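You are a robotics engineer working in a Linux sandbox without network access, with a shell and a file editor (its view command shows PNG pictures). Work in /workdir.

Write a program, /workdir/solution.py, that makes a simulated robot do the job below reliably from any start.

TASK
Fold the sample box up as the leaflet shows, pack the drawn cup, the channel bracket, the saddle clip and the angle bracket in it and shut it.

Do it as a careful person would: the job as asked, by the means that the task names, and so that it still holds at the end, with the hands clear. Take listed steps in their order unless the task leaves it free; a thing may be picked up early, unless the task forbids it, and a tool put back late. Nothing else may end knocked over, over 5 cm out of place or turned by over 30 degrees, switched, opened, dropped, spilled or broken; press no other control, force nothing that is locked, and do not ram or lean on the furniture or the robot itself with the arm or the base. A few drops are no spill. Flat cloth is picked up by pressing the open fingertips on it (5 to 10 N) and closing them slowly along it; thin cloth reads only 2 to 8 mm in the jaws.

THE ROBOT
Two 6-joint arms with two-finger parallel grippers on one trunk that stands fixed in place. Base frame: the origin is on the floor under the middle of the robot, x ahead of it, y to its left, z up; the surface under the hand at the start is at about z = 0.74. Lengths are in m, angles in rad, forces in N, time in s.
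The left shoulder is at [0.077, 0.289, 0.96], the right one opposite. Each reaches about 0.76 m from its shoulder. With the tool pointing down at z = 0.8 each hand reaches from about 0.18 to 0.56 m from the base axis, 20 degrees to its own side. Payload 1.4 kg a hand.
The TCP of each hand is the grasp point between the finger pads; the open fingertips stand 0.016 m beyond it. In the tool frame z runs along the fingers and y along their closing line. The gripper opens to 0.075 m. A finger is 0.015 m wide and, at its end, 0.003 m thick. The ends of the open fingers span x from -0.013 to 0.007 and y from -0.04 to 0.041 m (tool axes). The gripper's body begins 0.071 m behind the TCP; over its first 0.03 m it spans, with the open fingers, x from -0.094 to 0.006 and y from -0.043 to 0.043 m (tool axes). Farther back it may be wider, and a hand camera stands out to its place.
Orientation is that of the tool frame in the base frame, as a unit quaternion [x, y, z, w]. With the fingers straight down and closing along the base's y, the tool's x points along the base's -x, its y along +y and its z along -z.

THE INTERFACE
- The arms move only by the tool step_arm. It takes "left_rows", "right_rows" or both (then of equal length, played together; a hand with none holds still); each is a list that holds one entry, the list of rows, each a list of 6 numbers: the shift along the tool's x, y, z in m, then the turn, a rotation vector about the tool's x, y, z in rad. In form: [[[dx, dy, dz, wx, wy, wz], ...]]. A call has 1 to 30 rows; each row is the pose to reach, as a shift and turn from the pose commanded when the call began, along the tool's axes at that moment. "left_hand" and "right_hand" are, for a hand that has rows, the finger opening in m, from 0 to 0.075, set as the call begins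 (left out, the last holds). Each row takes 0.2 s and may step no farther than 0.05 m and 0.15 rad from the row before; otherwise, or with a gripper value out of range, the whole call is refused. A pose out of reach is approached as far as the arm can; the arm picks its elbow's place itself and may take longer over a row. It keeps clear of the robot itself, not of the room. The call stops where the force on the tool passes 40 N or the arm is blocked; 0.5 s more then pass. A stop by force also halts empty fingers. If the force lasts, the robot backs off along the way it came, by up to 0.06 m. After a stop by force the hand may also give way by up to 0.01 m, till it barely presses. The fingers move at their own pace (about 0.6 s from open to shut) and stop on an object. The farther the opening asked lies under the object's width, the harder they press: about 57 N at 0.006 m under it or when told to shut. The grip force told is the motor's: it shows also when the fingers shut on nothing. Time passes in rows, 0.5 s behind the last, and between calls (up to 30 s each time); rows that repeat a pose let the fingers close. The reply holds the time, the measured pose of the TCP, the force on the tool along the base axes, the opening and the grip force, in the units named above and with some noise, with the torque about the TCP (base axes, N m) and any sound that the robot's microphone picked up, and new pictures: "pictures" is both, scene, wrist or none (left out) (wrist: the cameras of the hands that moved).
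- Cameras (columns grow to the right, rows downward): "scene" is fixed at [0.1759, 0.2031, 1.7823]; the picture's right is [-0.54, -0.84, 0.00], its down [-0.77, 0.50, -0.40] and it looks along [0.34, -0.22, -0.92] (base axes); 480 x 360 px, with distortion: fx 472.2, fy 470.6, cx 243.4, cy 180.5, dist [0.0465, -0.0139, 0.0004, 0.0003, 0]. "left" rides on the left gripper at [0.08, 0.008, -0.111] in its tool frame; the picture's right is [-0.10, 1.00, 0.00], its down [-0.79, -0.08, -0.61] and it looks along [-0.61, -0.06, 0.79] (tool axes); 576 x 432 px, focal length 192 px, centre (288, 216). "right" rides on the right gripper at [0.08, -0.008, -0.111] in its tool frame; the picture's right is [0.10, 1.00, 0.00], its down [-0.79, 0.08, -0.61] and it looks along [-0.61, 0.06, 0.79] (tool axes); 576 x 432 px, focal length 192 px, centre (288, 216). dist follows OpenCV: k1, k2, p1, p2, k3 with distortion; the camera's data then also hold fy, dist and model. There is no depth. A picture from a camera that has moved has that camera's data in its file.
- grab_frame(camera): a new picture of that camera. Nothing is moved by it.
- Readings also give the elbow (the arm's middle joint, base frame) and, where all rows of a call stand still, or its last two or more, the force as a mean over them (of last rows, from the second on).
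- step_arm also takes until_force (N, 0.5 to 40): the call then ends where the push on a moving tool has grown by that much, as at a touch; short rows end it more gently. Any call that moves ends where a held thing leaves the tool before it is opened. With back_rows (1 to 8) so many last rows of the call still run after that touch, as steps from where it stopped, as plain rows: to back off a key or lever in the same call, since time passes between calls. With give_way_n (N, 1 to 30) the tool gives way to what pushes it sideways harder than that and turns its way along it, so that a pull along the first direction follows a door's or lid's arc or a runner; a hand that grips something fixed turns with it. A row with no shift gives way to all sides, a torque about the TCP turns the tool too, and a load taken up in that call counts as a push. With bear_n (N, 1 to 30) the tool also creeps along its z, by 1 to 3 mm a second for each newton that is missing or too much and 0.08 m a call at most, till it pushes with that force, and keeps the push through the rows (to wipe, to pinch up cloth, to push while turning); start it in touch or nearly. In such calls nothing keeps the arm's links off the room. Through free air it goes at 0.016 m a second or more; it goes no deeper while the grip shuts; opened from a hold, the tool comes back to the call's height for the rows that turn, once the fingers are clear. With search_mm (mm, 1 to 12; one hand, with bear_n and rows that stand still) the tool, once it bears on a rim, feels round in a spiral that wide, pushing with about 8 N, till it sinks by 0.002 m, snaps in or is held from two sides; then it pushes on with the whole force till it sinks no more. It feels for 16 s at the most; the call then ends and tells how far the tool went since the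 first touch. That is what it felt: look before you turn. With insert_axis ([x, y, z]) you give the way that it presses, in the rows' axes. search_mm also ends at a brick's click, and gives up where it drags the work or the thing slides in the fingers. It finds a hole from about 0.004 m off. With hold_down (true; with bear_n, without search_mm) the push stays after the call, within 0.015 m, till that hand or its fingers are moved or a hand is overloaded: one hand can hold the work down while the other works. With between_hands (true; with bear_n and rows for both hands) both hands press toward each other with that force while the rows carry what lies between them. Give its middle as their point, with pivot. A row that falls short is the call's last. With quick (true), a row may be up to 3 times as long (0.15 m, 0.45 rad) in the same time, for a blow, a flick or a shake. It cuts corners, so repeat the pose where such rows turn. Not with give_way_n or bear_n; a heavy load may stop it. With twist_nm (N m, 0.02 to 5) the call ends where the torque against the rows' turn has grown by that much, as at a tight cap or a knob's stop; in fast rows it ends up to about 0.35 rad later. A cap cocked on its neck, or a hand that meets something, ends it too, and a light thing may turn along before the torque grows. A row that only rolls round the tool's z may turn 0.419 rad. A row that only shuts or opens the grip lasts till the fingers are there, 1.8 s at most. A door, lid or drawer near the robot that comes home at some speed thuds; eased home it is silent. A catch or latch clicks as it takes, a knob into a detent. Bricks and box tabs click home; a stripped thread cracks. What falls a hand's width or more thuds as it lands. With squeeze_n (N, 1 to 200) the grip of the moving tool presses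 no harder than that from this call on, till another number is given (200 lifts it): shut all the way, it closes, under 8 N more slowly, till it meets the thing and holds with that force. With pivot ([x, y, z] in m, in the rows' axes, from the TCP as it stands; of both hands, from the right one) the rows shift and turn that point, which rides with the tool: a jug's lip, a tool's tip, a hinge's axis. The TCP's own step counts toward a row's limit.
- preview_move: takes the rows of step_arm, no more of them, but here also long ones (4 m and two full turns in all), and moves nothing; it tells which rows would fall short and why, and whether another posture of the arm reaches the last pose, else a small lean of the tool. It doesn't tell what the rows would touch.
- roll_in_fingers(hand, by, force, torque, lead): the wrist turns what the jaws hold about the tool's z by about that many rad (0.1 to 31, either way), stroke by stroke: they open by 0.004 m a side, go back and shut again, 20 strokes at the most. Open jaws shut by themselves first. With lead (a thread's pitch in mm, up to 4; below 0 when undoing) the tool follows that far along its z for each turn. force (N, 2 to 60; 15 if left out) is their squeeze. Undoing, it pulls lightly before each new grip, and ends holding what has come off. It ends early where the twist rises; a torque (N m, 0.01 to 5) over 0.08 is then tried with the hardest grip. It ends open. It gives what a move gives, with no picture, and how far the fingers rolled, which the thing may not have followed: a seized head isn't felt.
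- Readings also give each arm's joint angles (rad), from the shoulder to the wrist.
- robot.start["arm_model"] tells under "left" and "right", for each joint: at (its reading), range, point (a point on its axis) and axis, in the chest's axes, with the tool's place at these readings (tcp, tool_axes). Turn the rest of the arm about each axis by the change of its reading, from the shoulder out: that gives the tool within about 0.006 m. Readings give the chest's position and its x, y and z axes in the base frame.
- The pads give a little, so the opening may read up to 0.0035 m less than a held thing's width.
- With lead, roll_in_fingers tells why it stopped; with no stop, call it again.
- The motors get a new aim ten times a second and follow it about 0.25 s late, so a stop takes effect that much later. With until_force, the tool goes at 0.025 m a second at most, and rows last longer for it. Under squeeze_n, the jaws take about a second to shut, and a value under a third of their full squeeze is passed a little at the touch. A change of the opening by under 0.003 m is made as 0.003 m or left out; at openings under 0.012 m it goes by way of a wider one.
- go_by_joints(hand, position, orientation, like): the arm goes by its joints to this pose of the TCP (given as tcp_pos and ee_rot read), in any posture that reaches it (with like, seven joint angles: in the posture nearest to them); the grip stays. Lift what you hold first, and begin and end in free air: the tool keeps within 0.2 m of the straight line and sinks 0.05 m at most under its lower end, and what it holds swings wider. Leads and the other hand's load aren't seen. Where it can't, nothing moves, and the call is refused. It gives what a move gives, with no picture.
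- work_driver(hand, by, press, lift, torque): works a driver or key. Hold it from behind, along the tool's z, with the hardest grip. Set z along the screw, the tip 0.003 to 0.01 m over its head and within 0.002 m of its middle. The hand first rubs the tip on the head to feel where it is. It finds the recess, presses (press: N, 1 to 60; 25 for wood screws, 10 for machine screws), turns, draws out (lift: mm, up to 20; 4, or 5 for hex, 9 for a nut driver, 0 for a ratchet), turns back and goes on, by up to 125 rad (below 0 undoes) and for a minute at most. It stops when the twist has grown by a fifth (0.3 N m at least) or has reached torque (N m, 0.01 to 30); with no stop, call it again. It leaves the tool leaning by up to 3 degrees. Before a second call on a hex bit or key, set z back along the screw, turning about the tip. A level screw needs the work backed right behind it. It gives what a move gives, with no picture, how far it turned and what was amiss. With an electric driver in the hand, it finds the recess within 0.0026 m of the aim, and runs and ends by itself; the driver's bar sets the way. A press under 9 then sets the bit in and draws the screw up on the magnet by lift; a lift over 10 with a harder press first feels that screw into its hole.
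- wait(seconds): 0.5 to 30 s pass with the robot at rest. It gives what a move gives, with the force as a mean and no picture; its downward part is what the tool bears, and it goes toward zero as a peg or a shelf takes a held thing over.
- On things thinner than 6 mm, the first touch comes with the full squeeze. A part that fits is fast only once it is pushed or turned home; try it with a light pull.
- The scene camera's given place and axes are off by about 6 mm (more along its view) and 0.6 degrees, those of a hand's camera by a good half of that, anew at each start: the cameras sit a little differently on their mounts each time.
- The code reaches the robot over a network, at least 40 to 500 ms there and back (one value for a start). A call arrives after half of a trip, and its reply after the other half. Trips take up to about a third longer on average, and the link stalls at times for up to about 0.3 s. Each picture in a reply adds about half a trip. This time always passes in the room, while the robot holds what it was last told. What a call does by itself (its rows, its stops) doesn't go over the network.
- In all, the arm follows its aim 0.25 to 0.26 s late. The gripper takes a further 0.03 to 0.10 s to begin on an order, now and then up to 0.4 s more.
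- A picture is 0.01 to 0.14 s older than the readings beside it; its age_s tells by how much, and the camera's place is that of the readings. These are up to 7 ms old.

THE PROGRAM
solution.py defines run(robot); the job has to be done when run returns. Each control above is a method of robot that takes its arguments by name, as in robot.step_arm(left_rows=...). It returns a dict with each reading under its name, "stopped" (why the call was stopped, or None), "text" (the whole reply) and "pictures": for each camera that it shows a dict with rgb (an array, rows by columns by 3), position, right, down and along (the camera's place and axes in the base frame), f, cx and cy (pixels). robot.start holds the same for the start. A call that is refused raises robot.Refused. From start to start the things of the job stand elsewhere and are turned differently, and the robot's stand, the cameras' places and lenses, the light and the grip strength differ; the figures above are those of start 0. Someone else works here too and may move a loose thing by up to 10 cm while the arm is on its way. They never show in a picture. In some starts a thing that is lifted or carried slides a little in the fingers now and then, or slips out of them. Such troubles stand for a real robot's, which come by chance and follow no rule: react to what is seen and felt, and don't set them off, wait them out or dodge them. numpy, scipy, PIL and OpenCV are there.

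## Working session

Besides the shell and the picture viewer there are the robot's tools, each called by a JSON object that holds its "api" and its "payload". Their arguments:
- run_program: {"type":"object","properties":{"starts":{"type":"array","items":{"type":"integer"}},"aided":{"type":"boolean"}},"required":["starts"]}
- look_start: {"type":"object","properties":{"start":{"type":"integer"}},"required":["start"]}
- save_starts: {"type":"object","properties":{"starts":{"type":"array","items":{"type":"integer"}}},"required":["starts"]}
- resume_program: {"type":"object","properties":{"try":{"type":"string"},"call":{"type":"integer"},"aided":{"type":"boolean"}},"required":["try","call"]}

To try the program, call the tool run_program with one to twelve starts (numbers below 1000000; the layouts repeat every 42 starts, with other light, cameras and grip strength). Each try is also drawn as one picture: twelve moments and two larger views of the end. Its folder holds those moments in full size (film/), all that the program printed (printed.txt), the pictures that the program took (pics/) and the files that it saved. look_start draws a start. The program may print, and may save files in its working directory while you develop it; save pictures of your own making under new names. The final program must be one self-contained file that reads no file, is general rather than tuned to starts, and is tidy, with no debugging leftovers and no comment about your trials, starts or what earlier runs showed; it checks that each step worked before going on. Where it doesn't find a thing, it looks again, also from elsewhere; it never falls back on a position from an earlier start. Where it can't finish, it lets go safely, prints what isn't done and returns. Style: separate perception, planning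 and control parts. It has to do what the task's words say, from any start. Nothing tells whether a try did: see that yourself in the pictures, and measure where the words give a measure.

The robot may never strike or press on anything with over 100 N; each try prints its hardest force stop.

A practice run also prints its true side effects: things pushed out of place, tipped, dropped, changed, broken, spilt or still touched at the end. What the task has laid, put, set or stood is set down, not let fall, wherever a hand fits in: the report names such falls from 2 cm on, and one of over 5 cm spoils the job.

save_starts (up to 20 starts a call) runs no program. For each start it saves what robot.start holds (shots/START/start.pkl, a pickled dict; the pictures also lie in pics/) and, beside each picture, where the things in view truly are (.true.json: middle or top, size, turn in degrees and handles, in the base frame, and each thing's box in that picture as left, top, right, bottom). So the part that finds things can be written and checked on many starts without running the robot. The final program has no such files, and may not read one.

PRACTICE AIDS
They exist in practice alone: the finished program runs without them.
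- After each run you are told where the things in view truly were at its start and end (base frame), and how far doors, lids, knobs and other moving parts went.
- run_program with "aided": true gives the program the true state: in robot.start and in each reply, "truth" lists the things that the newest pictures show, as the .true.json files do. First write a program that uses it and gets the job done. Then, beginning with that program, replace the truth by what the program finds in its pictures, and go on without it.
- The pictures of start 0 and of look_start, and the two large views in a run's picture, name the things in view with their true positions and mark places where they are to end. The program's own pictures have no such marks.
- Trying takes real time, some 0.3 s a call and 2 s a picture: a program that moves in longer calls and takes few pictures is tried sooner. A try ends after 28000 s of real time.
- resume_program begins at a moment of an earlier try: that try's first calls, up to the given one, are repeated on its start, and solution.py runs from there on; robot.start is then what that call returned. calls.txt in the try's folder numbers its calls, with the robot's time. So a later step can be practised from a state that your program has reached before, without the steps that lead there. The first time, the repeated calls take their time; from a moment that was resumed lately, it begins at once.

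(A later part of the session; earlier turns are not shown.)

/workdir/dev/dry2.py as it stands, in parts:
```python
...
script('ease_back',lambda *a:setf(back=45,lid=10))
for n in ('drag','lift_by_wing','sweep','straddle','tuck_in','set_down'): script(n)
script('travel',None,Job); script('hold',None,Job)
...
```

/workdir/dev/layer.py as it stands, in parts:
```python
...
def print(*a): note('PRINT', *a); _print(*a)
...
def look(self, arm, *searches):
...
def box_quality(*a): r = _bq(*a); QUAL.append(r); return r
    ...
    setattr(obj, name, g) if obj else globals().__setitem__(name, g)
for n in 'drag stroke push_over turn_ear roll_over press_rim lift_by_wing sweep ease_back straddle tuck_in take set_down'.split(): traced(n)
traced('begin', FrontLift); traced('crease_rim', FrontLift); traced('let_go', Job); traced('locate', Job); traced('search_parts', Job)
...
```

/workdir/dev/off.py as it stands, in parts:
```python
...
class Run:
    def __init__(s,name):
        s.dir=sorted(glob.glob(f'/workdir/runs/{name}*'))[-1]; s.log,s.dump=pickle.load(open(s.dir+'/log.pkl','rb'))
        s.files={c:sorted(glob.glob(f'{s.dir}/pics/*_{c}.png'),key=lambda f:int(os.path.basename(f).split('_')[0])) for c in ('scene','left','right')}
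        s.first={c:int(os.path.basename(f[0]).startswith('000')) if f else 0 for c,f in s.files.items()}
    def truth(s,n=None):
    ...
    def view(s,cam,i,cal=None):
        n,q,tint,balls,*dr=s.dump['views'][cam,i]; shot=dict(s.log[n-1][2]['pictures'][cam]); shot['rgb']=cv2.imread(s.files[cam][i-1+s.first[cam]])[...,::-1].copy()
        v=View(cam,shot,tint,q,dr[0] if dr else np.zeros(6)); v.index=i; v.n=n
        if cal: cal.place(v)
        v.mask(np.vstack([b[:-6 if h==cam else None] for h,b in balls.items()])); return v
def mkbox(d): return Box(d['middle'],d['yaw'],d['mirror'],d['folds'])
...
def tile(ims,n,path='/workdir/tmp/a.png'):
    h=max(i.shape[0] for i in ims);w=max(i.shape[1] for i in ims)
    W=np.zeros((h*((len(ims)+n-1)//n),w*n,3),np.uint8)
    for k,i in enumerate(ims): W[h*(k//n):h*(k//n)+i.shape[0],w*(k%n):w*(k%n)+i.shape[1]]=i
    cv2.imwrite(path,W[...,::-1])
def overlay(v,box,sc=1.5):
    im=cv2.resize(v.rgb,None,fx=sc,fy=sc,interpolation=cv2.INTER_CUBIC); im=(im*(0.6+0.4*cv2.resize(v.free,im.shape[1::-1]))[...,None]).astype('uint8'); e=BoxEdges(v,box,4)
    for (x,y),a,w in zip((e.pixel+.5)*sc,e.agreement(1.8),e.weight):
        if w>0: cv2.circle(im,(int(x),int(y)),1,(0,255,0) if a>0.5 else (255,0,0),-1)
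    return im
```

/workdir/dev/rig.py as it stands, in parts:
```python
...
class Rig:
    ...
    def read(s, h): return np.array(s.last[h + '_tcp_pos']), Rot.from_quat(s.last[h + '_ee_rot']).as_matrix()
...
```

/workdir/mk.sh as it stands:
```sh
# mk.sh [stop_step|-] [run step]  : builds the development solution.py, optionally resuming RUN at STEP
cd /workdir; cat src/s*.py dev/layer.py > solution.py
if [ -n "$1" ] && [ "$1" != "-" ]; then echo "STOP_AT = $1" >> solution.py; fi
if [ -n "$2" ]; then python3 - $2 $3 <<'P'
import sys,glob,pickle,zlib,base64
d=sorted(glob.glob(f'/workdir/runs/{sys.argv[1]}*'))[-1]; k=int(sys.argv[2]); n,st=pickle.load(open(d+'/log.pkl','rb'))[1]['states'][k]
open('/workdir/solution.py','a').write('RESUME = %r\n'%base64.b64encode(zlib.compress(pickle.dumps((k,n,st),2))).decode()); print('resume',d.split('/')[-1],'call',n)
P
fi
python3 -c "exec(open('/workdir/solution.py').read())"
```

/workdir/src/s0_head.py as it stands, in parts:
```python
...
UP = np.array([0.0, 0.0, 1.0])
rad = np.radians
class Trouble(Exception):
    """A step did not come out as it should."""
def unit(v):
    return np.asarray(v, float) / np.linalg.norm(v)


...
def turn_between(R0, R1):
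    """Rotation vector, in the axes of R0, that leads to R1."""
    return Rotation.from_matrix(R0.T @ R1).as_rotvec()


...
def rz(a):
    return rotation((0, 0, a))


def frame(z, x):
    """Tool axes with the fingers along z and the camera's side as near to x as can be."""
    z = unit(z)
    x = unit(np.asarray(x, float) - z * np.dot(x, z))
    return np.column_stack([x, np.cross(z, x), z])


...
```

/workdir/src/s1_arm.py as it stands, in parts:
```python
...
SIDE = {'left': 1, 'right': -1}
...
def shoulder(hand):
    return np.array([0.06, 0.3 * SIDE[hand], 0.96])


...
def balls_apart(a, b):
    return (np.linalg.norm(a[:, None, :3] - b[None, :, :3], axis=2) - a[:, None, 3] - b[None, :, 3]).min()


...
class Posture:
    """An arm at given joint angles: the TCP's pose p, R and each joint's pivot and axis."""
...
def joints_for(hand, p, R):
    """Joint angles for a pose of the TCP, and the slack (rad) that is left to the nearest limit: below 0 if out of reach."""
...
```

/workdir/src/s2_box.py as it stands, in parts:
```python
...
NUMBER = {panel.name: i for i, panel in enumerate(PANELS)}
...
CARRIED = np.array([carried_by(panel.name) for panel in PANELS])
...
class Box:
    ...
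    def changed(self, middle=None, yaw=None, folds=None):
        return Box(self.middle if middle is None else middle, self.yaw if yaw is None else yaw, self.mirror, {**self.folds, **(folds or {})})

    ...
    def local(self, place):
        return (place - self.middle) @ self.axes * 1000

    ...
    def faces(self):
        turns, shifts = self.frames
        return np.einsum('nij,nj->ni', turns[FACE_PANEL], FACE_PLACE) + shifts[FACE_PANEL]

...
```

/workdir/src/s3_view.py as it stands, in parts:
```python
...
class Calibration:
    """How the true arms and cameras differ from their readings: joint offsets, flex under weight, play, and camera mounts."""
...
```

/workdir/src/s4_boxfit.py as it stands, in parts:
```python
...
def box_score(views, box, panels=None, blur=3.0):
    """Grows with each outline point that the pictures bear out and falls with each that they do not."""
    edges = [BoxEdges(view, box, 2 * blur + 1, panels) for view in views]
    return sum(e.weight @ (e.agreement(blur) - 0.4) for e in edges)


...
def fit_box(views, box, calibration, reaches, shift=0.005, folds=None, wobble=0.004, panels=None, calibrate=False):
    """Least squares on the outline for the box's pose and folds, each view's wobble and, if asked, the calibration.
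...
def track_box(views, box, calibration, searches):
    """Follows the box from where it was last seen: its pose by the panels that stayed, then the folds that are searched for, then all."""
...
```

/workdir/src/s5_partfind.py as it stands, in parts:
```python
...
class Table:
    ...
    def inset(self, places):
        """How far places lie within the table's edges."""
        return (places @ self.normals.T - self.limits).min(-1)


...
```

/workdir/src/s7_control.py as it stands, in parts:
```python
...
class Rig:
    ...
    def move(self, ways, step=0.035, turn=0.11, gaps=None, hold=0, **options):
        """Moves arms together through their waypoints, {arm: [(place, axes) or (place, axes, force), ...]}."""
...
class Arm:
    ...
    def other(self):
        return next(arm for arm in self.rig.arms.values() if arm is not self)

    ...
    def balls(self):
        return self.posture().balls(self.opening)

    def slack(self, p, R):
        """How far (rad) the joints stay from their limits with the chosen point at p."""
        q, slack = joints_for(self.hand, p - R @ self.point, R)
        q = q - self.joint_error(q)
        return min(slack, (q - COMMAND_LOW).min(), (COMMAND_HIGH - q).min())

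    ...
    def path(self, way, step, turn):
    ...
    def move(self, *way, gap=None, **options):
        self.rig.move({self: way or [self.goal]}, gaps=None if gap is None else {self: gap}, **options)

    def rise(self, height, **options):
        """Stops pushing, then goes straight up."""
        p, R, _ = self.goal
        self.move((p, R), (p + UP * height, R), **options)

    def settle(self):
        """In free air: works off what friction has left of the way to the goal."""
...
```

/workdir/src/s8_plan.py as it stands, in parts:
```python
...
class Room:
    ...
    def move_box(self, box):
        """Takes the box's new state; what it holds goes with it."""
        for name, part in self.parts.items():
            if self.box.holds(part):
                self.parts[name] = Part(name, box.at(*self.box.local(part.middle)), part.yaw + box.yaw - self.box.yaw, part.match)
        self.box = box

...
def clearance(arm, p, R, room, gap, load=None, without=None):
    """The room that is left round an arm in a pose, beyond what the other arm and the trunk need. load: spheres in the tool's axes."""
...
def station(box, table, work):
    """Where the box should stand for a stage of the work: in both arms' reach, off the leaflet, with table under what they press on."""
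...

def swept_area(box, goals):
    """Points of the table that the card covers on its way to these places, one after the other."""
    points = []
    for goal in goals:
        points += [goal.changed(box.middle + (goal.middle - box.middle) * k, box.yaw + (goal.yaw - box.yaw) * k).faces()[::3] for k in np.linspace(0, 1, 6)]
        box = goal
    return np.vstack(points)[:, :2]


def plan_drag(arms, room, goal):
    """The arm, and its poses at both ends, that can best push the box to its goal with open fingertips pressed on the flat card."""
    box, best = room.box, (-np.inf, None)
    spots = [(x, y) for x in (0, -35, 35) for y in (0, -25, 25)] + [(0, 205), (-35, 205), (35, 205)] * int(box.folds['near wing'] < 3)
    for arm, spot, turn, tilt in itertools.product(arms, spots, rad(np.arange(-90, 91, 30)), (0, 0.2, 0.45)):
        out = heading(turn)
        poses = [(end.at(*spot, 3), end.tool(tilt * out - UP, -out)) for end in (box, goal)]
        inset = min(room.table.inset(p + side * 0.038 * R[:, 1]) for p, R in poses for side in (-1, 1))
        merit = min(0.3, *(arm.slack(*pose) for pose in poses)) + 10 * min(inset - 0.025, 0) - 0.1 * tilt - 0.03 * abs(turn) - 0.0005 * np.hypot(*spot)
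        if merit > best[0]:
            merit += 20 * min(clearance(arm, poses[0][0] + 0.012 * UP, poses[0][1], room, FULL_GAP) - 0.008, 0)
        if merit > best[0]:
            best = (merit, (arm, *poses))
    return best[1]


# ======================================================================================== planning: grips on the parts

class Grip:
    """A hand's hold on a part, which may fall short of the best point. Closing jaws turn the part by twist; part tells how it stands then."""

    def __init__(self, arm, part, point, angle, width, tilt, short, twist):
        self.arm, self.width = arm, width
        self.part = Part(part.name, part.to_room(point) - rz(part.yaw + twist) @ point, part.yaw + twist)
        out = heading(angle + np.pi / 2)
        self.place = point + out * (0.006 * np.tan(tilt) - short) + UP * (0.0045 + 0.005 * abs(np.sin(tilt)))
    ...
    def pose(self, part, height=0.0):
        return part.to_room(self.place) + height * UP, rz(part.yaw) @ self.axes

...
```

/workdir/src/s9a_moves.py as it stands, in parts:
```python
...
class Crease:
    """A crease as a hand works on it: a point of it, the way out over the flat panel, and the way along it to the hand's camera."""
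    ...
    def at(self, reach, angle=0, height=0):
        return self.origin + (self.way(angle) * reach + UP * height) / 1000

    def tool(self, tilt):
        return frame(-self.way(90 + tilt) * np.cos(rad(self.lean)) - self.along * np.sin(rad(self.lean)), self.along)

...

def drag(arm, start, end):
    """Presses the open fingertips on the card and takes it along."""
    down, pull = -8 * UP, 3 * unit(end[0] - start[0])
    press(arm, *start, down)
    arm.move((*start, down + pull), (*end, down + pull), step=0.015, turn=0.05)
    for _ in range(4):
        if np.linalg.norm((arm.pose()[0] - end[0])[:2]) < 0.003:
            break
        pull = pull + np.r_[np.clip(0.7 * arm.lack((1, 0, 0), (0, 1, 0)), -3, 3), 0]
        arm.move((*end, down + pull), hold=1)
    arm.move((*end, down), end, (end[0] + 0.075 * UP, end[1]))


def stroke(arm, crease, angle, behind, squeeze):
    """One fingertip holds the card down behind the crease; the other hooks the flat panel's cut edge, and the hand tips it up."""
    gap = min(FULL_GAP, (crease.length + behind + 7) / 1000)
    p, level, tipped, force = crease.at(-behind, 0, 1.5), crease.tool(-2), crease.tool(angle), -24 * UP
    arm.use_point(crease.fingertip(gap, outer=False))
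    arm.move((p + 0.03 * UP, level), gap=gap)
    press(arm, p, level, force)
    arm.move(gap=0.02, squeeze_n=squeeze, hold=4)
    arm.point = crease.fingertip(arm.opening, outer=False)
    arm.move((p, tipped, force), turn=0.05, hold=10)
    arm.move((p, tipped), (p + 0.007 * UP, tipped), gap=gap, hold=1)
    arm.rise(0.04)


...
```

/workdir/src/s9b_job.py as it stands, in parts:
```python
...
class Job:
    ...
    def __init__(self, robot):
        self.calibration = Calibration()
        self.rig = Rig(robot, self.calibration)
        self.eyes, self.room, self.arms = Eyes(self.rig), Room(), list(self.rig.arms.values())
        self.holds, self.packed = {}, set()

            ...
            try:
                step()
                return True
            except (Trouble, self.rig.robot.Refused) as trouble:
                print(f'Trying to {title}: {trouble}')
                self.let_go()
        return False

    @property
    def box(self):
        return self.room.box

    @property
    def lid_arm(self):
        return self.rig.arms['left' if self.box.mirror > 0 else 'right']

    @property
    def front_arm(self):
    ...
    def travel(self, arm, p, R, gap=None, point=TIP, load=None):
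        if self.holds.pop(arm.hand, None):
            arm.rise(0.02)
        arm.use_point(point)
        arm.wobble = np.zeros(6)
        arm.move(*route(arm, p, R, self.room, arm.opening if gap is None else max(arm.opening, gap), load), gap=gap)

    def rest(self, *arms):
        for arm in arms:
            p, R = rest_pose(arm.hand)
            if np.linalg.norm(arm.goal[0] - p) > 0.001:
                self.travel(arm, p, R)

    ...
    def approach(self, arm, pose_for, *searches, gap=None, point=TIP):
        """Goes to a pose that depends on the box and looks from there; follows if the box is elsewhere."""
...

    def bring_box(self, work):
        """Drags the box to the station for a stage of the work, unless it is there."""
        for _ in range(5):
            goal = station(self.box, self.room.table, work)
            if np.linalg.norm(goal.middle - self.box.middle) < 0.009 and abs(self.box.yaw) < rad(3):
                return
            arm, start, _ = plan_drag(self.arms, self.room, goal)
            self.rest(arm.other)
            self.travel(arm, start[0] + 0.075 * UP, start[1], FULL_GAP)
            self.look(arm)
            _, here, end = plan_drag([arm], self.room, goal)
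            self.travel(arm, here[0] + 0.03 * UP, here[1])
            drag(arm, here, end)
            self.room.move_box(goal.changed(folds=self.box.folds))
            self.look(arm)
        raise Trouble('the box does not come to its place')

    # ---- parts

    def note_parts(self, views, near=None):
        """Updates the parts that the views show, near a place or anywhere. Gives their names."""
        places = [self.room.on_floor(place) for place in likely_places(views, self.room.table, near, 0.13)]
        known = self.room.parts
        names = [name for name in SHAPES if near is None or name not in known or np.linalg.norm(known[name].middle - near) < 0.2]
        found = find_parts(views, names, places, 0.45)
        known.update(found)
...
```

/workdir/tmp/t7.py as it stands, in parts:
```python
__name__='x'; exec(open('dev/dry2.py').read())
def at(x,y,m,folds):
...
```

```bash
cd /workdir; python3 - <<'P'
import re
p='src/s8_plan.py'; s=open(p).read()
a=s.index('def swept_area'); b=s.index('# ======================================================================================== planning: grips')
s=s[:a]+'''def swept_area(box, goals):
    """Points of the table that the card covers on its way to these places, one after the other."""
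    points = []
    for goal in goals:
        points += [box.towards(goal, share).faces()[::3] for share in np.linspace(0, 1, 6)]
        box = goal
    return np.vstack(points)[:, :2]


def plan_drag(front_arm, lid_arm, room, goal):
    """A stroke of two hands pressed on the flat blank, which follows them only in part.

    Gives {arm: (start, end, axes)} and the box as it should lie afterwards.
    """
    box, follows, strokes = room.box, 0.65, {}
    share = min(1, 0.07 / max(np.linalg.norm(goal.at(0, y, 0) - box.at(0, y, 0)) for y in (-160, 240)))
    after = box.towards(goal, share)
    for arm, ys in ((front_arm, (-158, -110, -55)), (lid_arm, (245, 205, 165))):
        options = []
        for x, y, tilt, turn in itertools.product((0, -45, 45), ys, (0, -0.25, 0.25, 0.5, 0.8), (0, -0.7, 0.7)):
            before, way = box.at(x, y, 3), (after.at(x, y, 3) - box.at(x, y, 3)) / follows
            ends = [before + way * (k - (1 - follows) / 2) for k in (0, 1)]
            out = unit((before - shoulder(arm.hand)) * (1, 1, 0))
            R = frame(tilt * out - UP, -rz(turn) @ out)
            merit = (min(0.25, *(arm.slack(p + height * UP, R) for p in ends for height in (0, 0.05))) - 0.1 * abs(tilt) - 0.03 * abs(turn)
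                     + 10 * min(room.table.inset(np.array(ends)).min() - 0.03, 0) - 0.001 * abs(y - ys[0]) - 0.0005 * abs(x))
            options.append((merit, (*ends, R)))
        options = sorted(options, key=lambda option: -option[0])[:20]
        strokes[arm] = max(options, key=lambda option: option[0] + 20 * min(0, *(
            clearance(arm, p + 0.012 * UP, option[1][2], room, 0) - 0.008 for p in option[1][:2])))[1]
    return strokes, after


'''+s[b:]
open(p,'w').write(s)

p='src/s2_box.py'; s=open(p).read()
s=s.replace('''    @property
    def axes(self):''','''    def towards(self, goal, share):
        return self.changed(self.middle + (goal.middle - self.middle) * share, self.yaw + (goal.yaw - self.yaw) * share)

    @property
    def axes(self):''')
open(p,'w').write(s)

p='src/s9a_moves.py'; s=open(p).read()
a=s.index('def drag('); b=s.index('def stroke(')
s=s[:a]+'''def drag(rig, strokes):
    """Presses both hands' closed fingertips on the flat blank and takes it along."""
    down = -9 * UP
    rig.move({arm: [(start + 0.02 * UP, R), (start, R), (start, R, down)] for arm, (start, _, R) in strokes.items()}, step=0.01, hold=1)
    pulls = {arm: down + 5 * unit(end - start) for arm, (start, end, _) in strokes.items()}
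    rig.move({arm: [(start, R, pulls[arm]), (end, R, pulls[arm])] for arm, (start, end, R) in strokes.items()}, step=0.012, hold=1)
    ends = {arm: (np.r_[arm.pose()[0][:2], end[2]], R) for arm, (_, end, R) in strokes.items()}
    rig.move({arm: [(p, R, down), (p, R), (p + 0.06 * UP, R)] for arm, (p, R) in ends.items()})


def wall_pose(box, name, height=0):
    """The pose for pinching the front wall or the far side from above."""
    return box.at(*{'front': (0, -78.2), 'far side': (86.6, -10)}[name], 36 + height), Crease(box, name).tool(0)


def slide(arm, box, name, goal):
    """Pinches a standing wall and slides the box to the goal by it."""
    arm.move(wall_pose(box, name, 40), wall_pose(box, name), gap=0.035, step=0.015)
    arm.settle()
    arm.move(gap=0.0, squeeze_n=30, hold=6)
    arm.move(*[wall_pose(box.towards(goal, share), name) for share in np.linspace(0, 1, 5)], step=0.015, turn=0.05, hold=1)
    arm.settle()
    arm.move(gap=0.035, squeeze_n=200, hold=2)
    arm.rise(0.06)


'''+s[b:]
open(p,'w').write(s)

p='src/s9b_job.py'; s=open(p).read()
a=s.index('    def bring_box('); b=s.index('    # ---- parts')
s=s[:a]+'''    def bring_box(self, work):
        """Takes the box to the station for a stage of the work, unless it is there: by a wall if one stands."""
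        arm = self.front_arm
        for _ in range(10):
            goal = station(self.box, self.room.table, work)
            if np.linalg.norm(goal.middle - self.box.middle) < 0.009 and abs(self.box.yaw) < rad(3):
                return
            wall = next((name for name in ('front', 'far side') if self.box.folds[name] > 75), None)
            if wall:
                self.rest(arm.other)
                self.approach(arm, lambda box: wall_pose(box, wall, 60), gap=0.035)
                slide(arm, self.box, wall, goal)
                self.room.move_box(self.box.towards(goal, 1))
            else:
                strokes, after = plan_drag(arm, self.lid_arm, self.room, goal)
                for dragger, (start, _, R) in strokes.items():
                    self.travel(dragger, start + 0.03 * UP, R, 0.0)
                drag(self.rig, strokes)
                self.room.move_box(after)
            self.look(arm)
        raise Trouble('the box does not come to its place')

'''+s[b:]
s=s.replace("self.holds, self.packed = {}, set()","self.holds = {}")
open(p,'w').write(s)
s=open('dev/layer.py').read().replace("'drag stroke","'drag slide stroke"); open('dev/layer.py','w').write(s)
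s=open('dev/dry2.py').read().replace("('drag','lift_by_wing'","('drag','slide','lift_by_wing'"); open('dev/dry2.py','w').write(s)
P
python3 dev/dry2.py 3 2>&1 | cut -c1-260
```

```text
0 edge 0.25 t222 calls 117 looks 16 cpu 15 char0/0 sadl0/0 angl45/0
1 edge 0.19 t190 calls 100 looks 13 cpu 10 char0/0 sadl24/0
2 edge 0.20 t208 calls 111 looks 15 cpu 12 drar0/0 angl24/0 char24/0
3 edge 0.19 t178 calls 95 looks 12 cpu 9 char0/0 sadl12/0
4 edge 0.24 t225 calls 123 looks 17 cpu 13 char0/0 angl0/0 drar0/0 sadl0/0
5 edge 0.23 t216 calls 115 looks 16 cpu 11 char0/0 drar0/0 sadl24/0
6 edge 0.30 t229 calls 123 looks 17 cpu 15 sadl0/0 drar0/0 angl0/0 char40/0
7 edge 0.19 t209 calls 110 looks 15 cpu 15 drar0/0 char0/0 angl0/0
8 edge 0.24 t224 calls 121 looks 17 cpu 15 angl0/0 sadl0/0 drar0/0 char40/0
9 edge 0.24 t168 calls 93 looks 12 cpu 10 drar0/0 char33/0
10 edge 0.24 t188 calls 99 looks 13 cpu 12 drar0/0 sadl33/0
11 edge 0.16 t200 calls 105 looks 14 cpu 18 sadl14/0 char0/0
12 edge 0.24 t210 calls 112 looks 15 cpu 18 sadl0/0 drar0/0 char0/0
13 edge 0.28 t231 calls 121 looks 17 cpu 16 sadl0/0 drar0/0 char24/0
14 edge 0.23 t231 calls 126 looks 18 cpu 16 char0/0 drar0/0 sadl0/0 angl33/0
15 edge 0.20 t193 calls 97 looks 13 cpu 9 drar14/0
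     room::take trunk 0.008
16 edge 0.28 t215 calls 113 looks 15 cpu 12 sadl0/0 angl45/0 char49/30
17 edge 0.23 t234 calls 124 looks 17 cpu 15 char0/0 angl0/0 drar0/0 sadl0/0
18 edge 0.28 t212 calls 113 looks 15 cpu 13 char0/0 angl24/0 drar45/0
19 edge 0.20 t185 calls 99 looks 13 cpu 9 sadl0/0 drar0/0
20 edge 0.24 t201 calls 110 looks 15 cpu 12 angl0/0 drar0/0 char24/0
21 edge 0.15 t209 calls 107 looks 15 cpu 11 char0/0 drar0/0
22 edge 0.24 t199 calls 104 looks 14 cpu 8 angl0/0 sadl0/0
23 edge 0.24 t212 calls 112 looks 15 cpu 9 angl0/0 char33/0 sadl45/0
24 edge 0.33 t191 calls 99 looks 13 cpu 10 angl0/0 char33/0
25 edge 0.27 t217 calls 116 looks 16 cpu 13 char0/0 sadl24/0 drar24/0
26 edge 0.33 t240 calls 126 looks 17 cpu 17 angl0/0 char12/0 sadl45/0 drar49/0
27 edge 0.19 t202 calls 110 looks 15 cpu 14 char14/0 drar0/0 sadl0/0
28 edge 0.20 t218 calls 116 looks 16 cpu 14 char0/0 angl0/0 drar24/0
29 edge 0.19 t209 calls 111 looks 15 cpu 15 drar0/0 sadl0/0 char0/0
30 edge 0.21 t205 calls 111 looks 15 cpu 15 char0/0 drar0/0 angl0/0
31 edge 0.20 t218 calls 116 looks 16 cpu 17 sadl0/0 char0/0 drar0/0
32 edge 0.24 t213 calls 117 looks 16 cpu 16 sadl0/0 angl0/0 char0/0 drar0/0
33 edge 0.22 t196 calls 105 looks 14 cpu 9 char0/0 angl12/0 sadl24/0
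34 edge 0.24 t213 calls 115 looks 16 cpu 10 sadl0/0 drar0/0 char0/0
35 edge 0.24 t206 calls 111 looks 15 cpu 8 char0/0 angl0/0 drar33/0
36 edge 0.32 t234 calls 126 looks 18 cpu 10 char0/0 drar33/0 sadl33/0 angl33/0
37 edge 0.24 t214 calls 115 looks 16 cpu 9 angl0/0 chal0/0 drar0/0
38 edge 0.29 t201 calls 108 looks 14 cpu 9 char0/0 angl0/0 sadl33/0
39 edge 0.28 t224 calls 117 looks 16 cpu 9 sadl0/0 char24/0 angl33/0
40 edge 0.23 t168 calls 93 looks 12 cpu 6 char0/0 drar0/0
41 edge 0.29 t220 calls 115 looks 16 cpu 8 angl24/0 drar24/0 char45/-15
```

```bash
cd /workdir; sh mk.sh - 049 2
```

```text
resume 049_start40 call 86
```

{"api": "resume_program", "payload": {"try": "049_start40", "call": 86, "aided": true}}

```text
start 40: the program ran to its end; ended at 749 s after 350 calls; force stops 0; side effects: none; picture: runs/051_start40/film.png
truly, at the start (base frame, m): sample box middle [0.407, -0.031, 0.741], turned -6.0 degrees; drawn cup middle [0.383, -0.358, 0.749], turned 87.0 degrees; sample box inside top [0.407, -0.029, 0.743], turned -6.0 degrees; channel bracket middle [0.32, -0.323, 0.749], turned 113.0 degrees; saddle clip middle [0.374, 0.359, 0.749], turned -81.0 degrees; angle bracket middle [0.492, 0.403, 0.749], turned 139.0 degrees; sample box left front ear middle [0.284, -0.126, 0.741], turned to -0.0 degrees (shut 90.0, open 0.0); sample box front wall middle [0.395, -0.137, 0.741], turned to -0.0 degrees (shut 90.0, open 0.0); sample box left side middle [0.295, -0.019, 0.741], turned to 0.0 degrees (shut 90.0, open 0.0); sample box wall top middle [0.392, -0.166, 0.741], turned to -0.0 degrees (shut 90.0, open 0.0); sample box inner wall middle [0.389, -0.194, 0.741], turned to -0.0 degrees (shut 90.0, open 0.0); sample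 box left back ear middle [0.307, 0.087, 0.741], turned to 0.0 degrees (shut 90.0, open 0.0); sample box left lid wing middle [0.328, 0.191, 0.741], turned to 0.0 degrees (shut 90.0, open 0.0); sample box right front ear middle [0.507, -0.149, 0.741], turned to -0.0 degrees (shut 90.0, open 0.0); sample box back wall middle [0.418, 0.076, 0.741], turned to -0.0 degrees (shut 90.0, open 0.0); sample box right side middle [0.518, -0.042, 0.741], turned to 0.0 degrees (shut 90.0, open 0.0)
truly, at the end (base frame, m): sample box middle [0.376, -0.054, 0.741], turned 1.0 degrees; drawn cup middle [0.449, -0.422, 0.749], turned 88.0 degrees; sample box inside top [0.376, -0.052, 0.743], turned 1.0 degrees; channel bracket middle [0.349, -0.459, 0.749], turned 111.0 degrees; saddle clip middle [0.374, 0.359, 0.749], turned -81.0 degrees; angle bracket middle [0.492, 0.403, 0.749], turned 139.0 degrees; sample box lid flap middle [0.373, 0.253, 0.742], turned to 0.1 degrees (shut 90.0, open 0.0); sample box inner wall middle [0.377, -0.219, 0.742], turned to 0.1 degrees (shut 90.0, open 0.0); sample box left front ear middle [0.286, -0.163, 0.767], turned to -1.3 degrees (shut 90.0, open 0.0); sample box wall top middle [0.377, -0.19, 0.742], turned to -0.1 degrees (shut 90.0, open 0.0); sample box left lid wing middle [0.272, 0.157, 0.742], turned to 0.2 degrees (shut 90.0, open 0.0); sample box front wall middle [0.377, -0.161, 0.742], turned to 0.1 degrees (shut 90.0, open 0.0); sample box lid middle [0.374, 0.155, 0.742], turned to -0.0 degrees (shut 90.0, open 0.0); sample box right front ear middle [0.467, -0.161, 0.767], turned to -2.2 degrees (shut 90.0, open 0.0); sample box right lid wing middle [0.475, 0.159, 0.742], turned to 0.1 degrees (shut 90.0, open 0.0);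 sample box left side middle [0.286, -0.055, 0.767], turned to 82.0 degrees (shut 90.0, open 0.0)
truly, parts that move: sample box left front ear turns from 90 (shut) to 0 (open) degrees: -0 at the start, -9.5 to 0.2 on the way, -1.3 at the end; sample box front wall turns from 90 (shut) to 0 (open) degrees: -0 at the start, -0 to 0.3 on the way, 0.1 at the end; sample box left side turns from 90 (shut) to 0 (open) degrees: 0 at the start, 0 to 139.2 on the way, 82 at the end; sample box wall top turns from 90 (shut) to 0 (open) degrees: -0 at the start, -0.1 to -0 on the way, -0.1 at the end; sample box inner wall turns from 90 (shut) to 0 (open) degrees: -0 at the start, -0 to 0.1 on the way, 0.1 at the end; sample box left back ear turns from 90 (shut) to 0 (open) degrees: 0 at the start, -9.4 to 0.3 on the way, -1.3 at the end; sample box left lid wing turns from 90 (shut) to 0 (open) degrees: 0 at the start, 0 to 0.3 on the way, 0.2 at the end; sample box right front ear turns from 90 (shut) to 0 (open) degrees: -0 at the start, -15.4 to 0.1 on the way, -2.2 at the end
Trying to fold up the sides: stopped in row 20 (right hand): the arm was blocked; the commanded pose is now the measured one
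Trying to fold up the sides: stopped in row 20 (right hand): the arm was blocked; the commanded pose is now the measured one
Trying to fold up the sides: the box does not look as it should
Trying to fold up the sides: the near side does not stay up
Not done: fold up the sides, turn in the front ears, roll and lock the front wall, turn in the back ears, fold the wings and the flap, raise the back wall, pack the parts, shut the lid.
```

```bash
cd /workdir; cut -c1-170 runs/051_start40/notes.txt
```

```text
[86 t145] === 2 fold up the sides
[88 t153] drag
[92 t160] look r1 q0.81:109 at 381,-55,0 err 1,-3,0 w1
[95 t166] look l1 q0.90:74 at 380,-54,0 err 0,-1,1 w3
[103 t180] look r2 q0.74:90 at 378,-53,0 err -2,-0,1 w2 fs=-4(0) ffe=-4(0) fbe=-60(0)
[103 t180] stroke 15 16 16
[113 t202] look r3 q0.74:101 at 378,-53,0 err -2,-0,1 w1 fs=-2(4) ffe=-3(0) fbe=4(0)
[113 t202] stroke 22 16 16
[124 t226] look r4 q0.73:103 at 378,-53,0 err -1,-0,1 w1 fs=-2(11) ffe=-6(0) fbe=9(0)
[124 t226] stroke 24 16 16
[132 t245]    > stopped in row 20 (right hand): the arm was blocked; the commanded pose is now the measured one
[132 t245] PRINT Trying to fold up the sides: stopped in row 20 (right hand): the arm was blocked; the commanded pose is now the measured one
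[132 t245] let_go
[143 t268] look l2 q0.72:84 at 383,-54,1 err 1,-1,0 w3 fs=-2(18) ffe=-6(0) fbe=9(0)
[152 t282] look r5 q0.68:87 at 380,-53,1 err -2,-0,0 w1 fs=-7(18) ffe=-12(0) fbe=11(0)
[152 t282] stroke 15 16 16
[164 t306] look r6 q0.71:102 at 380,-53,1 err -2,-0,0 w1 fs=-5(18) ffe=-11(0) fbe=15(0)
[164 t306] stroke 22 16 16
[176 t331] look r7 q0.70:104 at 380,-54,1 err -2,-1,0 w1 fs=-7(21) ffe=-13(0) fbe=17(0)
[176 t331] stroke 24 16 16
[181 t347]    > stopped in row 20 (right hand): the arm was blocked; the commanded pose is now the measured one
[181 t347] PRINT Trying to fold up the sides: stopped in row 20 (right hand): the arm was blocked; the commanded pose is now the measured one
[181 t347] let_go
[194 t370] look l3,s1,r8 q0.61:98/0.62:256 at 384,-55,1 err 0,-3,0 w3 fs=-1(26) fbe=19(0)
[201 t384] look r9 q0.71:89 at 382,-52,1 err -2,-1,0 w2 fs=28(26) ffe=0(0) fbe=2(0)
[201 t384] push_over 28 162
[227 t415] look r10,s2,l4 q0.63:116/0.52:251 at 382,-52,1 err -2,-0,0 w1 fs=82(84) ffe=-2(-2) fbe=-2(-2)
[227 t415] push_over 82 168
[248 t443] look r11,s3,l5 q0.58:116/0.43:258 at 382,-52,1 err -2,-0,0 w0 fs=82(84) ffe=-2(-2) fbe=-2(-2)
[248 t443] PRINT Trying to fold up the sides: the box does not look as it should
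[248 t443] let_go
[259 t469] look l6 q0.93:76 at 383,-52,0 err -0,-1,-0 w3
[267 t483] look r12 q0.82:88 at 381,-50,0 err -1,1,-0 w1 ns=2(0) nfe=-3(0) nbe=3(0)
[267 t483] stroke 15 16 16
[271 t489]    > right hand out of reach, approached as far as the arm can: row 9 (row 9: the arm would meet the robot's body; short by 0.006 m and 0.017 rad)
[277 t504] look r13 q0.85:89 at 381,-51,0 err -1,-0,-0 w1 ns=6(5) nfe=-2(0) nbe=3(0)
[277 t504] stroke 22 16 16
[283 t512]    > right hand out of reach, approached as far as the arm can: row 10 (row 10: the arm would meet the robot's body; short by 0.004 m and 0.017 rad)
[289 t529] look r14 q0.84:90 at 381,-51,0 err -2,-0,-0 w1 ns=8(10) nfe=-3(0) nbe=4(0)
[289 t529] stroke 24 16 16
[301 t553] look r15 q0.85:89 at 381,-51,0 err -2,-0,-0 w1 ns=13(17) nfe=-1(0) nbe=5(0)
[301 t553] push_over 13 162
[325 t585] look r16 q0.90:84 at 382,-50,0 err -2,1,-0 w1 ns=82(82) nfe=-1(-1) nbe=-5(-1)
[325 t585] push_over 82 168
[345 t613] look r17 q0.90:83 at 383,-50,0 err -1,1,-0 w1 ns=83(82) nfe=-1(-1) nbe=-4(-1)
[345 t613] push_over 83 172
[363 t639] look r18 q0.90:84 at 383,-50,1 err -1,1,-0 w1 ns=83(82) nfe=-2(-1) nbe=-4(-1)
[363 t639] push_over 83 172
[382 t666] look r19 q0.90:84 at 383,-50,1 err -2,1,0 w1 ns=83(82) nfe=-2(-1) nbe=-5(-1)
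[382 t666] push_over 83 172
[401 t693] look r20 q0.90:83 at 384,-50,1 err -1,0,0 w1 ns=83(82) nfe=-1(-1) nbe=-5(-1)
[401 t693] push_over 83 172
[419 t720] PRINT Trying to fold up the sides: the near side does not stay up
[419 t720] let_go
[428 t740] let_go
[436 t749] PRINT Not done: fold up the sides, turn in the front ears, roll and lock the front wall, turn in the back ears, fold the wings and the flap, raise the back wal
[436 t749] cpu 13
```

```bash
cd /workdir; cat > tmp/v1.py <<'P'
import sys
exec(open('/workdir/dev/off.py').read())
r=Run(sys.argv[1]); cal=Calibration(); cal.values[:]=r.dump['cal']; ims=[]
for tag in sys.argv[2:]:
    cam={'r':'right','l':'left','s':'scene'}[tag[0]]; i=int(tag[1:])
    n,seen,before,searches,after=next(l for l in r.dump['looks'] if (cam,i) in [tuple(x) for x in l[1]])
    v=r.view(cam,i,cal); b=mkbox(after); fit_box([v],b,cal,(4,3),shift=1e-4,wobble=0.004); ims.append(overlay(v,b,1.3 if cam!='scene' else 1.56))
tile(ims,2)
P
python3 tmp/v1.py 051 r2 r5 r11 r17
```

```text
(no output)
```

View /workdir/tmp/a.png

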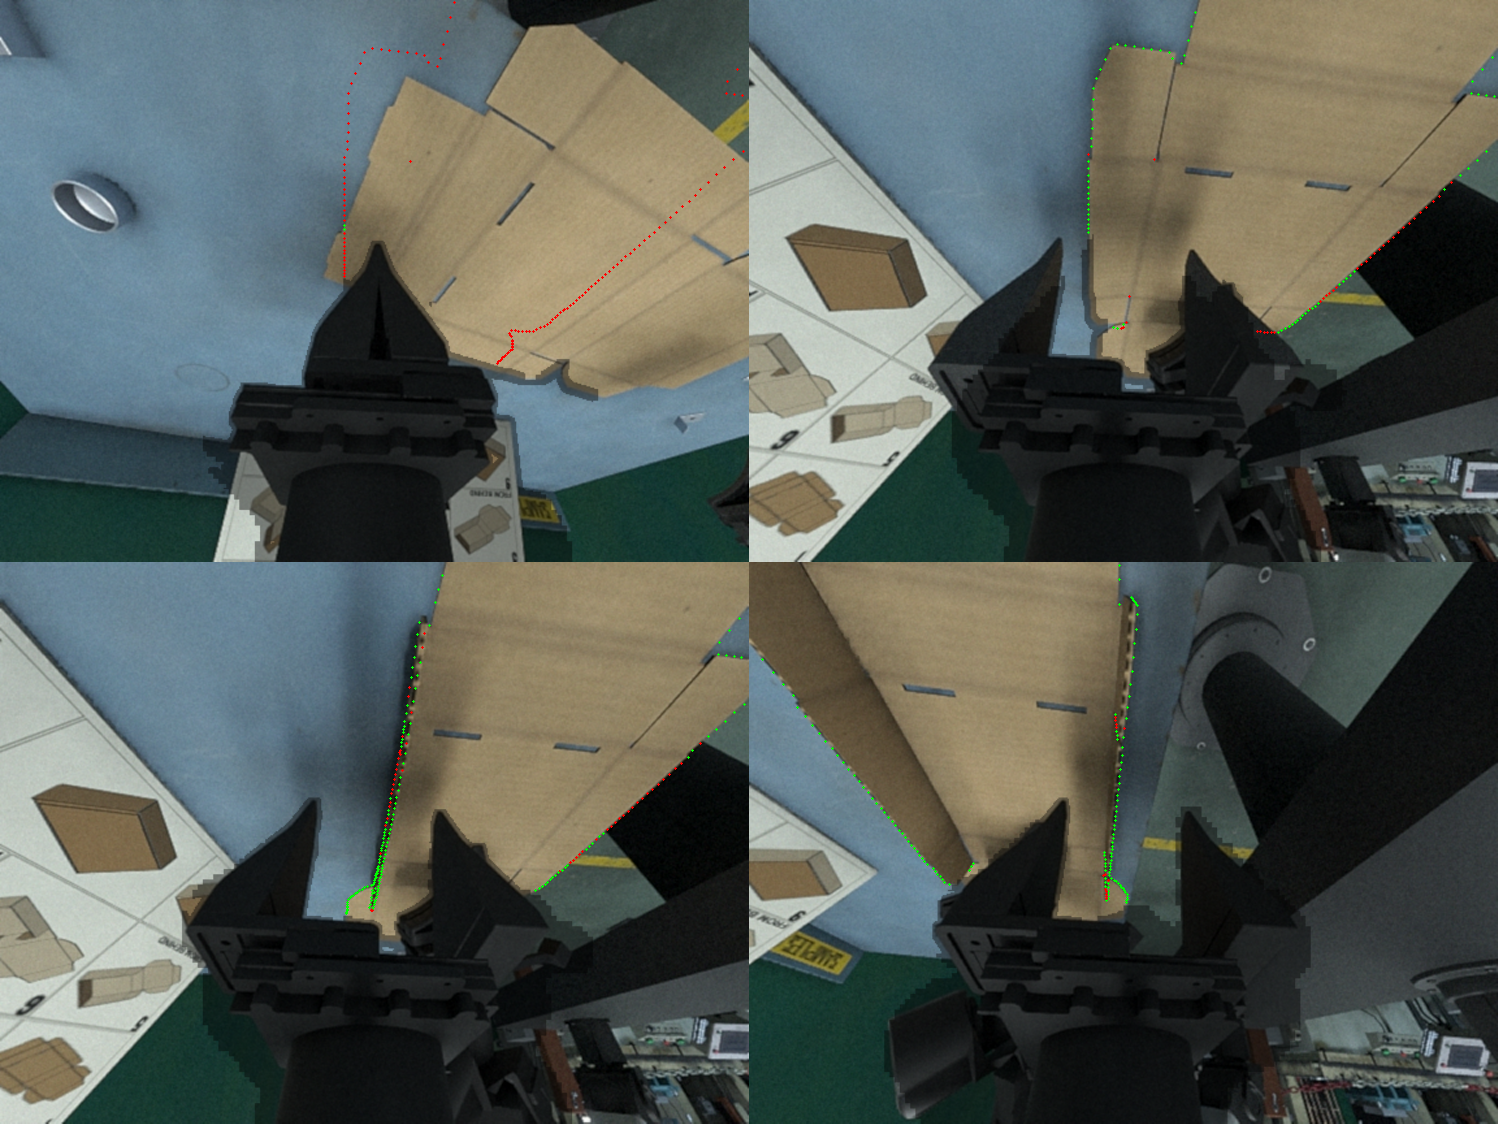

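```bash
cd /workdir; ls runs/051_start40/pics | head -5; cat > tmp/lg.py <<'P'
import sys
exec(open('/workdir/dev/off.py').read())
r=Run(sys.argv[1]); notes=open(r.dir+'/notes.txt').read().split('\n'); c0=int(notes[0][1:].split()[0]) if 'survey' not in notes[0] and 'find the' not in notes[0] else 0
hand={'r':'right','l':'left'}[sys.argv[2]]; a,b=int(sys.argv[3]),int(sys.argv[4]); names=sys.argv[5:]
lk=[l for l in r.dump['looks'] if l[0]+c0<=a]; box=mkbox(lk[-1][4]); T={}
for i,(n,kw,rep) in enumerate(r.log):
    for t in rep.get('truth') or []: T[t['name']]=t
    if not a<=i+c0+1<=b or hand+'_joint angles' not in rep: continue
    P={}
    for h in SIDE:
        goal,point,err=rep['arms'][h]; q=np.delete(rep[h+'_joint angles'],2); P[h]=Posture(h,q+err)
    goal,point,err=rep['arms'][hand]; p=P[hand].p+P[hand].R@point
    gap=balls_apart(*[P[h].balls(rep[h+'_finger_gap']) for h in SIDE])
    print(i+c0+1,n[:4],len(kw.get(hand+'_rows',[[]])[0]),'goal',box.local(goal[0]).round(0),'at',box.local(p).round(0),'F',(goal[2]@box.axes).round(0),'ft',(np.array(rep[hand+'_ft_force'])@box.axes).round(0),'rot',np.degrees(turn_between(goal[1],P[hand].R)).round(0),'g%.0f'%(rep[hand+'_finger_gap']*1000),'apart %.0f'%(gap*1000),'slack %.2f'%joints_for(hand,P[hand].p,P[hand].R)[1],rep.get('stopped') and 'STOP' or '',*[T['sample box '+n]['now'] for n in names])
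P
python3 tmp/lg.py 051 r 125 132 | sed 's/\. */ /g'; python3 tmp/lg.py 051 r 302 324| sed 's/\. */ /g'; grep -n "def \|stroke\|push_over" dev/e7.py dev/e8.py | head -40
```

```text
107_right.json
107_right.png
114_right.json
114_right.png
118_left.json
125 step 2 goal [ 71 -55 33 ] at [ 71 -55 35 ] F [0 0 0 ] ft [-3 -1 0 ] rot [ 0 -0 -0 ] g74 apart 48 slack 0 54 
126 step 1 goal [ 71 -55 13 ] at [ 70 -56 12 ] F [0 0 0 ] ft [-3 -1 1 ] rot [ 0 -0 -0 ] g74 apart 43 slack 0 58 
127 step 1 goal [ 71 -55 13 ] at [ 68 -58 11 ] F [0 0 0 ] ft [1 1 0 ] rot [-1 0 0 ] g74 apart 44 slack 0 56 
128 step 1 goal [ 71 -55 13 ] at [ 70 -56 10 ] F [0 0 0 ] ft [ 6 2 -2 ] rot [-0 0 0 ] g74 apart 43 slack 0 56 
129 step 1 goal [ 71 -55 13 ] at [ 68 -55 10 ] F [0 0 0 ] ft [ 3 2 -1 ] rot [-0 -0 -0 ] g74 apart 41 slack 0 57 
130 step 11 goal [ 71 -55 3 ] at [ 70 -54 -0 ] F [  0 0 -24 ] ft [-1 -0 24 ] rot [-0 0 -0 ] g74 apart 41 slack 0 58 
131 step 5 goal [ 71 -55 3 ] at [ 68 -55 1 ] F [  0 0 -24 ] ft [-4 -1 25 ] rot [-0 0 -0 ] g59 apart 42 slack 0 57 
132 step 20 goal [ 71 -55 3 ] at [ 87 -52 5 ] F [  0 0 -24 ] ft [1 1 0 ] rot [ 4 -1 0 ] g44 apart 30 slack 0 97 STOP
302 step 2 goal [-144 -55 28 ] at [-137 -50 32 ] F [0 0 0 ] ft [ 1 -1 2 ] rot [ 2 -1 -1 ] g70 apart 52 slack 0 81 
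303 step 3 goal [-143 -55 4 ] at [-136 -50 8 ] F [0 0 0 ] ft [-0 -1 1 ] rot [ 2 -1 -0 ] g70 apart 41 slack 0 79 
304 step 1 goal [-143 -55 4 ] at [-141 -55 3 ] F [0 0 0 ] ft [-0 1 0 ] rot [ 1 0 -0 ] g70 apart 44 slack 0 79 
305 step 1 goal [-143 -55 4 ] at [-142 -55 5 ] F [0 0 0 ] ft [ 2 2 -1 ] rot [ 0 0 -0 ] g70 apart 45 slack 0 79 
306 step 3 goal [-137 -55 4 ] at [-131 -51 8 ] F [ 8 -0 -2 ] ft [-9 1 2 ] rot [ 1 -0 -1 ] g71 apart 39 slack 0 82 
307 step 2 goal [-134 -55 13 ] at [-126 -51 19 ] F [ 8 0 -1 ] ft [-9 -1 -0 ] rot [ 2 -1 -1 ] g71 apart 42 slack 0 83 
308 step 2 goal [-129 -55 22 ] at [-123 -52 24 ] F [ 6 -0 -4 ] ft [-6 -1 -2 ] rot [ 2 -0 -1 ] g70 apart 44 slack 0 84 
309 step 2 goal [-123 -55 30 ] at [-116 -52 31 ] F [ 4 0 -4 ] ft [-5 -2 -2 ] rot [ 2 -0 -1 ] g70 apart 47 slack 0 88 
310 step 2 goal [-114 -55 37 ] at [-115 -52 37 ] F [ 2 -0 -4 ] ft [-4 1 -3 ] rot [ 1 -0 -1 ] g70 apart 49 slack 0 91 
311 step 2 goal [-105 -55 39 ] at [-113 -53 39 ] F [ 1 -0 -4 ] ft [-6 -1 -0 ] rot [-1 -0 -0 ] g70 apart 49 slack 0 95 
312 step 2 goal [-95 -55 42 ] at [-108 -53 42 ] F [ 1 0 -5 ] ft [-7 -1 1 ] rot [-2 -0 -0 ] g70 apart 50 slack 0 97 
313 step 2 goal [-85 -55 42 ] at [-98 -54 45 ] F [ 2 -0 -5 ] ft [-7 -1 2 ] rot [-3 0 0 ] g70 apart 51 slack 0 93 
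314 step 2 goal [-76 -55 41 ] at [-91 -54 44 ] F [ 2 0 -7 ] ft [-5 -0 3 ] rot [-3 0 0 ] g70 apart 49 slack 0 92 
315 step 2 goal [-68 -55 38 ] at [-84 -55 37 ] F [ 1 0 -9 ] ft [-5 -1 2 ] rot [-3 0 -0 ] g70 apart 45 slack 0 93 
316 step 2 goal [-61 -55 34 ] at [-83 -55 31 ] F [ 1 -0 -9 ] ft [-7 -2 4 ] rot [-4 0 0 ] g70 apart 42 slack 0 92 
317 step 2 goal [-55 -55 28 ] at [-74 -55 28 ] F [ 1 -0 -8 ] ft [-8 -2 4 ] rot [-4 0 1 ] g70 apart 41 slack 0 92 
318 step 3 goal [-48 -55 16 ] at [-67 -55 21 ] F [ 0 -0 -9 ] ft [-5 -2 7 ] rot [-3 0 1 ] g70 apart 40 slack 0 93 
319 step 2 goal [-48 -55 16 ] at [-65 -55 20 ] F [  2 -0 -12 ] ft [-7 -1 9 ] rot [-4 1 1 ] g70 apart 39 slack 0 93 
320 step 1 goal [-48 -55 16 ] at [-64 -54 19 ] F [  4 0 -13 ] ft [-8 -1 9 ] rot [-3 0 1 ] g71 apart 39 slack 0 93 
321 wait 0 goal [-48 -55 16 ] at [-63 -54 19 ] F [  4 0 -13 ] ft [-6 -1 10 ] rot [-3 0 0 ] g71 apart 39 slack 0 94 
322 step 13 goal [-114 -55 35 ] at [-106 -50 41 ] F [0 0 0 ] ft [1 0 0 ] rot [ 2 -1 -1 ] g70 apart 53 slack 0 92 
323 step 2 goal [-114 -55 65 ] at [-107 -50 72 ] F [0 0 0 ] ft [ 1 -0 -2 ] rot [ 2 -1 -1 ] g70 apart 76 slack 0 94 
324 step 4 goal [-107 -55 76 ] at [-101 -51 84 ] F [0 0 0 ] ft [ 2 1 -1 ] rot [ 2 -1 -1 ] g70 apart 90 slack 0 88 
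dev/e7.py:1:def body(robot):
dev/e7.py:10:        stroke(g,h,c,15,wait=2);stroke(g,h,c,24,wait=2)
dev/e7.py:11:        push_over(g,h,c,max(10,hinge(g,n,15)),top=164)
dev/e7.py:18:    V=False;stroke(g,h,c,24,inner=-20,wait=2,squeeze=11);stroke(g,h,c,30,inner=-20,wait=2,squeeze=11)
dev/e8.py:1:def body(robot):
dev/e8.py:22:        stroke(g,h,c,15,inner=-20,wait=2);stroke(g,h,c,24,inner=-20,wait=2)
dev/e8.py:23:        push_over(g,h,c,max(10,hinge(g,n,15)),top=168)
dev/e8.py:27:    stroke(g,h,c,15,inner=-20,wait=2);stroke(g,h,c,24,inner=-20,wait=2)
dev/e8.py:28:    push_over(g,h,c,max(10,hinge(g,'lid flap',15)),top=125)
```

```bash
cd /workdir; python3 - <<'P'
s=open('dev/off.py').read()
s=s.replace("s.first={c:int(os.path.basename(f[0]).startswith('000')) if f else 0 for c,f in s.files.items()}","s.first={c:len(f)-sum(k[0]==c for k in s.dump.get('views',{})) for c,f in s.files.items()}")
open('dev/off.py','w').write(s)
P
cat > tmp/t8.py <<'P'
exec(open('/workdir/dev/off.py').read())
r=Run('051'); cal=Calibration(); cal.values[:]=r.dump['cal']
for i,name,true in ((2,'far side',0),(3,'far side',4),(4,'far side',11),(5,'far side',18),(7,'far side',21),(9,'far side',26),(13,'near side',5),(14,'near side',10),(15,'near side',17)):
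    n,seen,before,searches,after=next(l for l in r.dump['looks'] if ('right',i) in [tuple(x) for x in l[1]])
    v=r.view('right',i,cal); b=mkbox(before); b=b.changed(folds={k:0 for k in NUMBER if 'ear' in k})
    b=track_box([v],b,cal,[{(name,):np.arange(0,125,4)}]); print(i,true,b.folds[name].round(1),box_quality([v],b),[round(box_score([v],b.changed(folds={name:a}),CARRIED[NUMBER[name]])) for a in range(0,40,4)])
P
python3 tmp/t8.py
```

```text
2 0 -4.3 (np.float64(0.730465439013417), np.float64(89.63551160181241)) [21, 21, 21, 20, 19, 17, 12, 5, -1, -6]
3 4 3.4 (np.float64(0.7323105617779853), np.float64(99.1074852895995)) [26, 27, 26, 26, 23, 20, 15, 7, 0, -6]
4 11 12.9 (np.float64(0.7405567016189133), np.float64(100.27538789792709)) [24, 25, 25, 26, 25, 23, 17, 9, 1, -5]
5 18 19.6 (np.float64(0.6964657139993005), np.float64(80.29790079745796)) [12, 12, 13, 14, 15, 16, 15, 9, 3, -2]
7 21 22.4 (np.float64(0.734748363436), np.float64(96.39622616171394)) [17, 16, 17, 19, 22, 25, 24, 20, 11, 0]
9 26 28.5 (np.float64(0.7068107660980153), np.float64(88.72464155080897)) [2, 2, 2, 3, 6, 10, 15, 19, 17, 7]
13 5 9.7 (np.float64(0.8456246604520872), np.float64(90.7025161161412)) [15, 17, 18, 18, 18, 17, 15, 11, 7, 1]
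14 10 12.4 (np.float64(0.8349169516513549), np.float64(88.07366072377987)) [15, 17, 17, 17, 17, 17, 15, 12, 7, 0]
15 17 19.1 (np.float64(0.8546518793814881), np.float64(87.27344887541605)) [14, 16, 16, 17, 18, 18, 18, 15, 10, 2]
```

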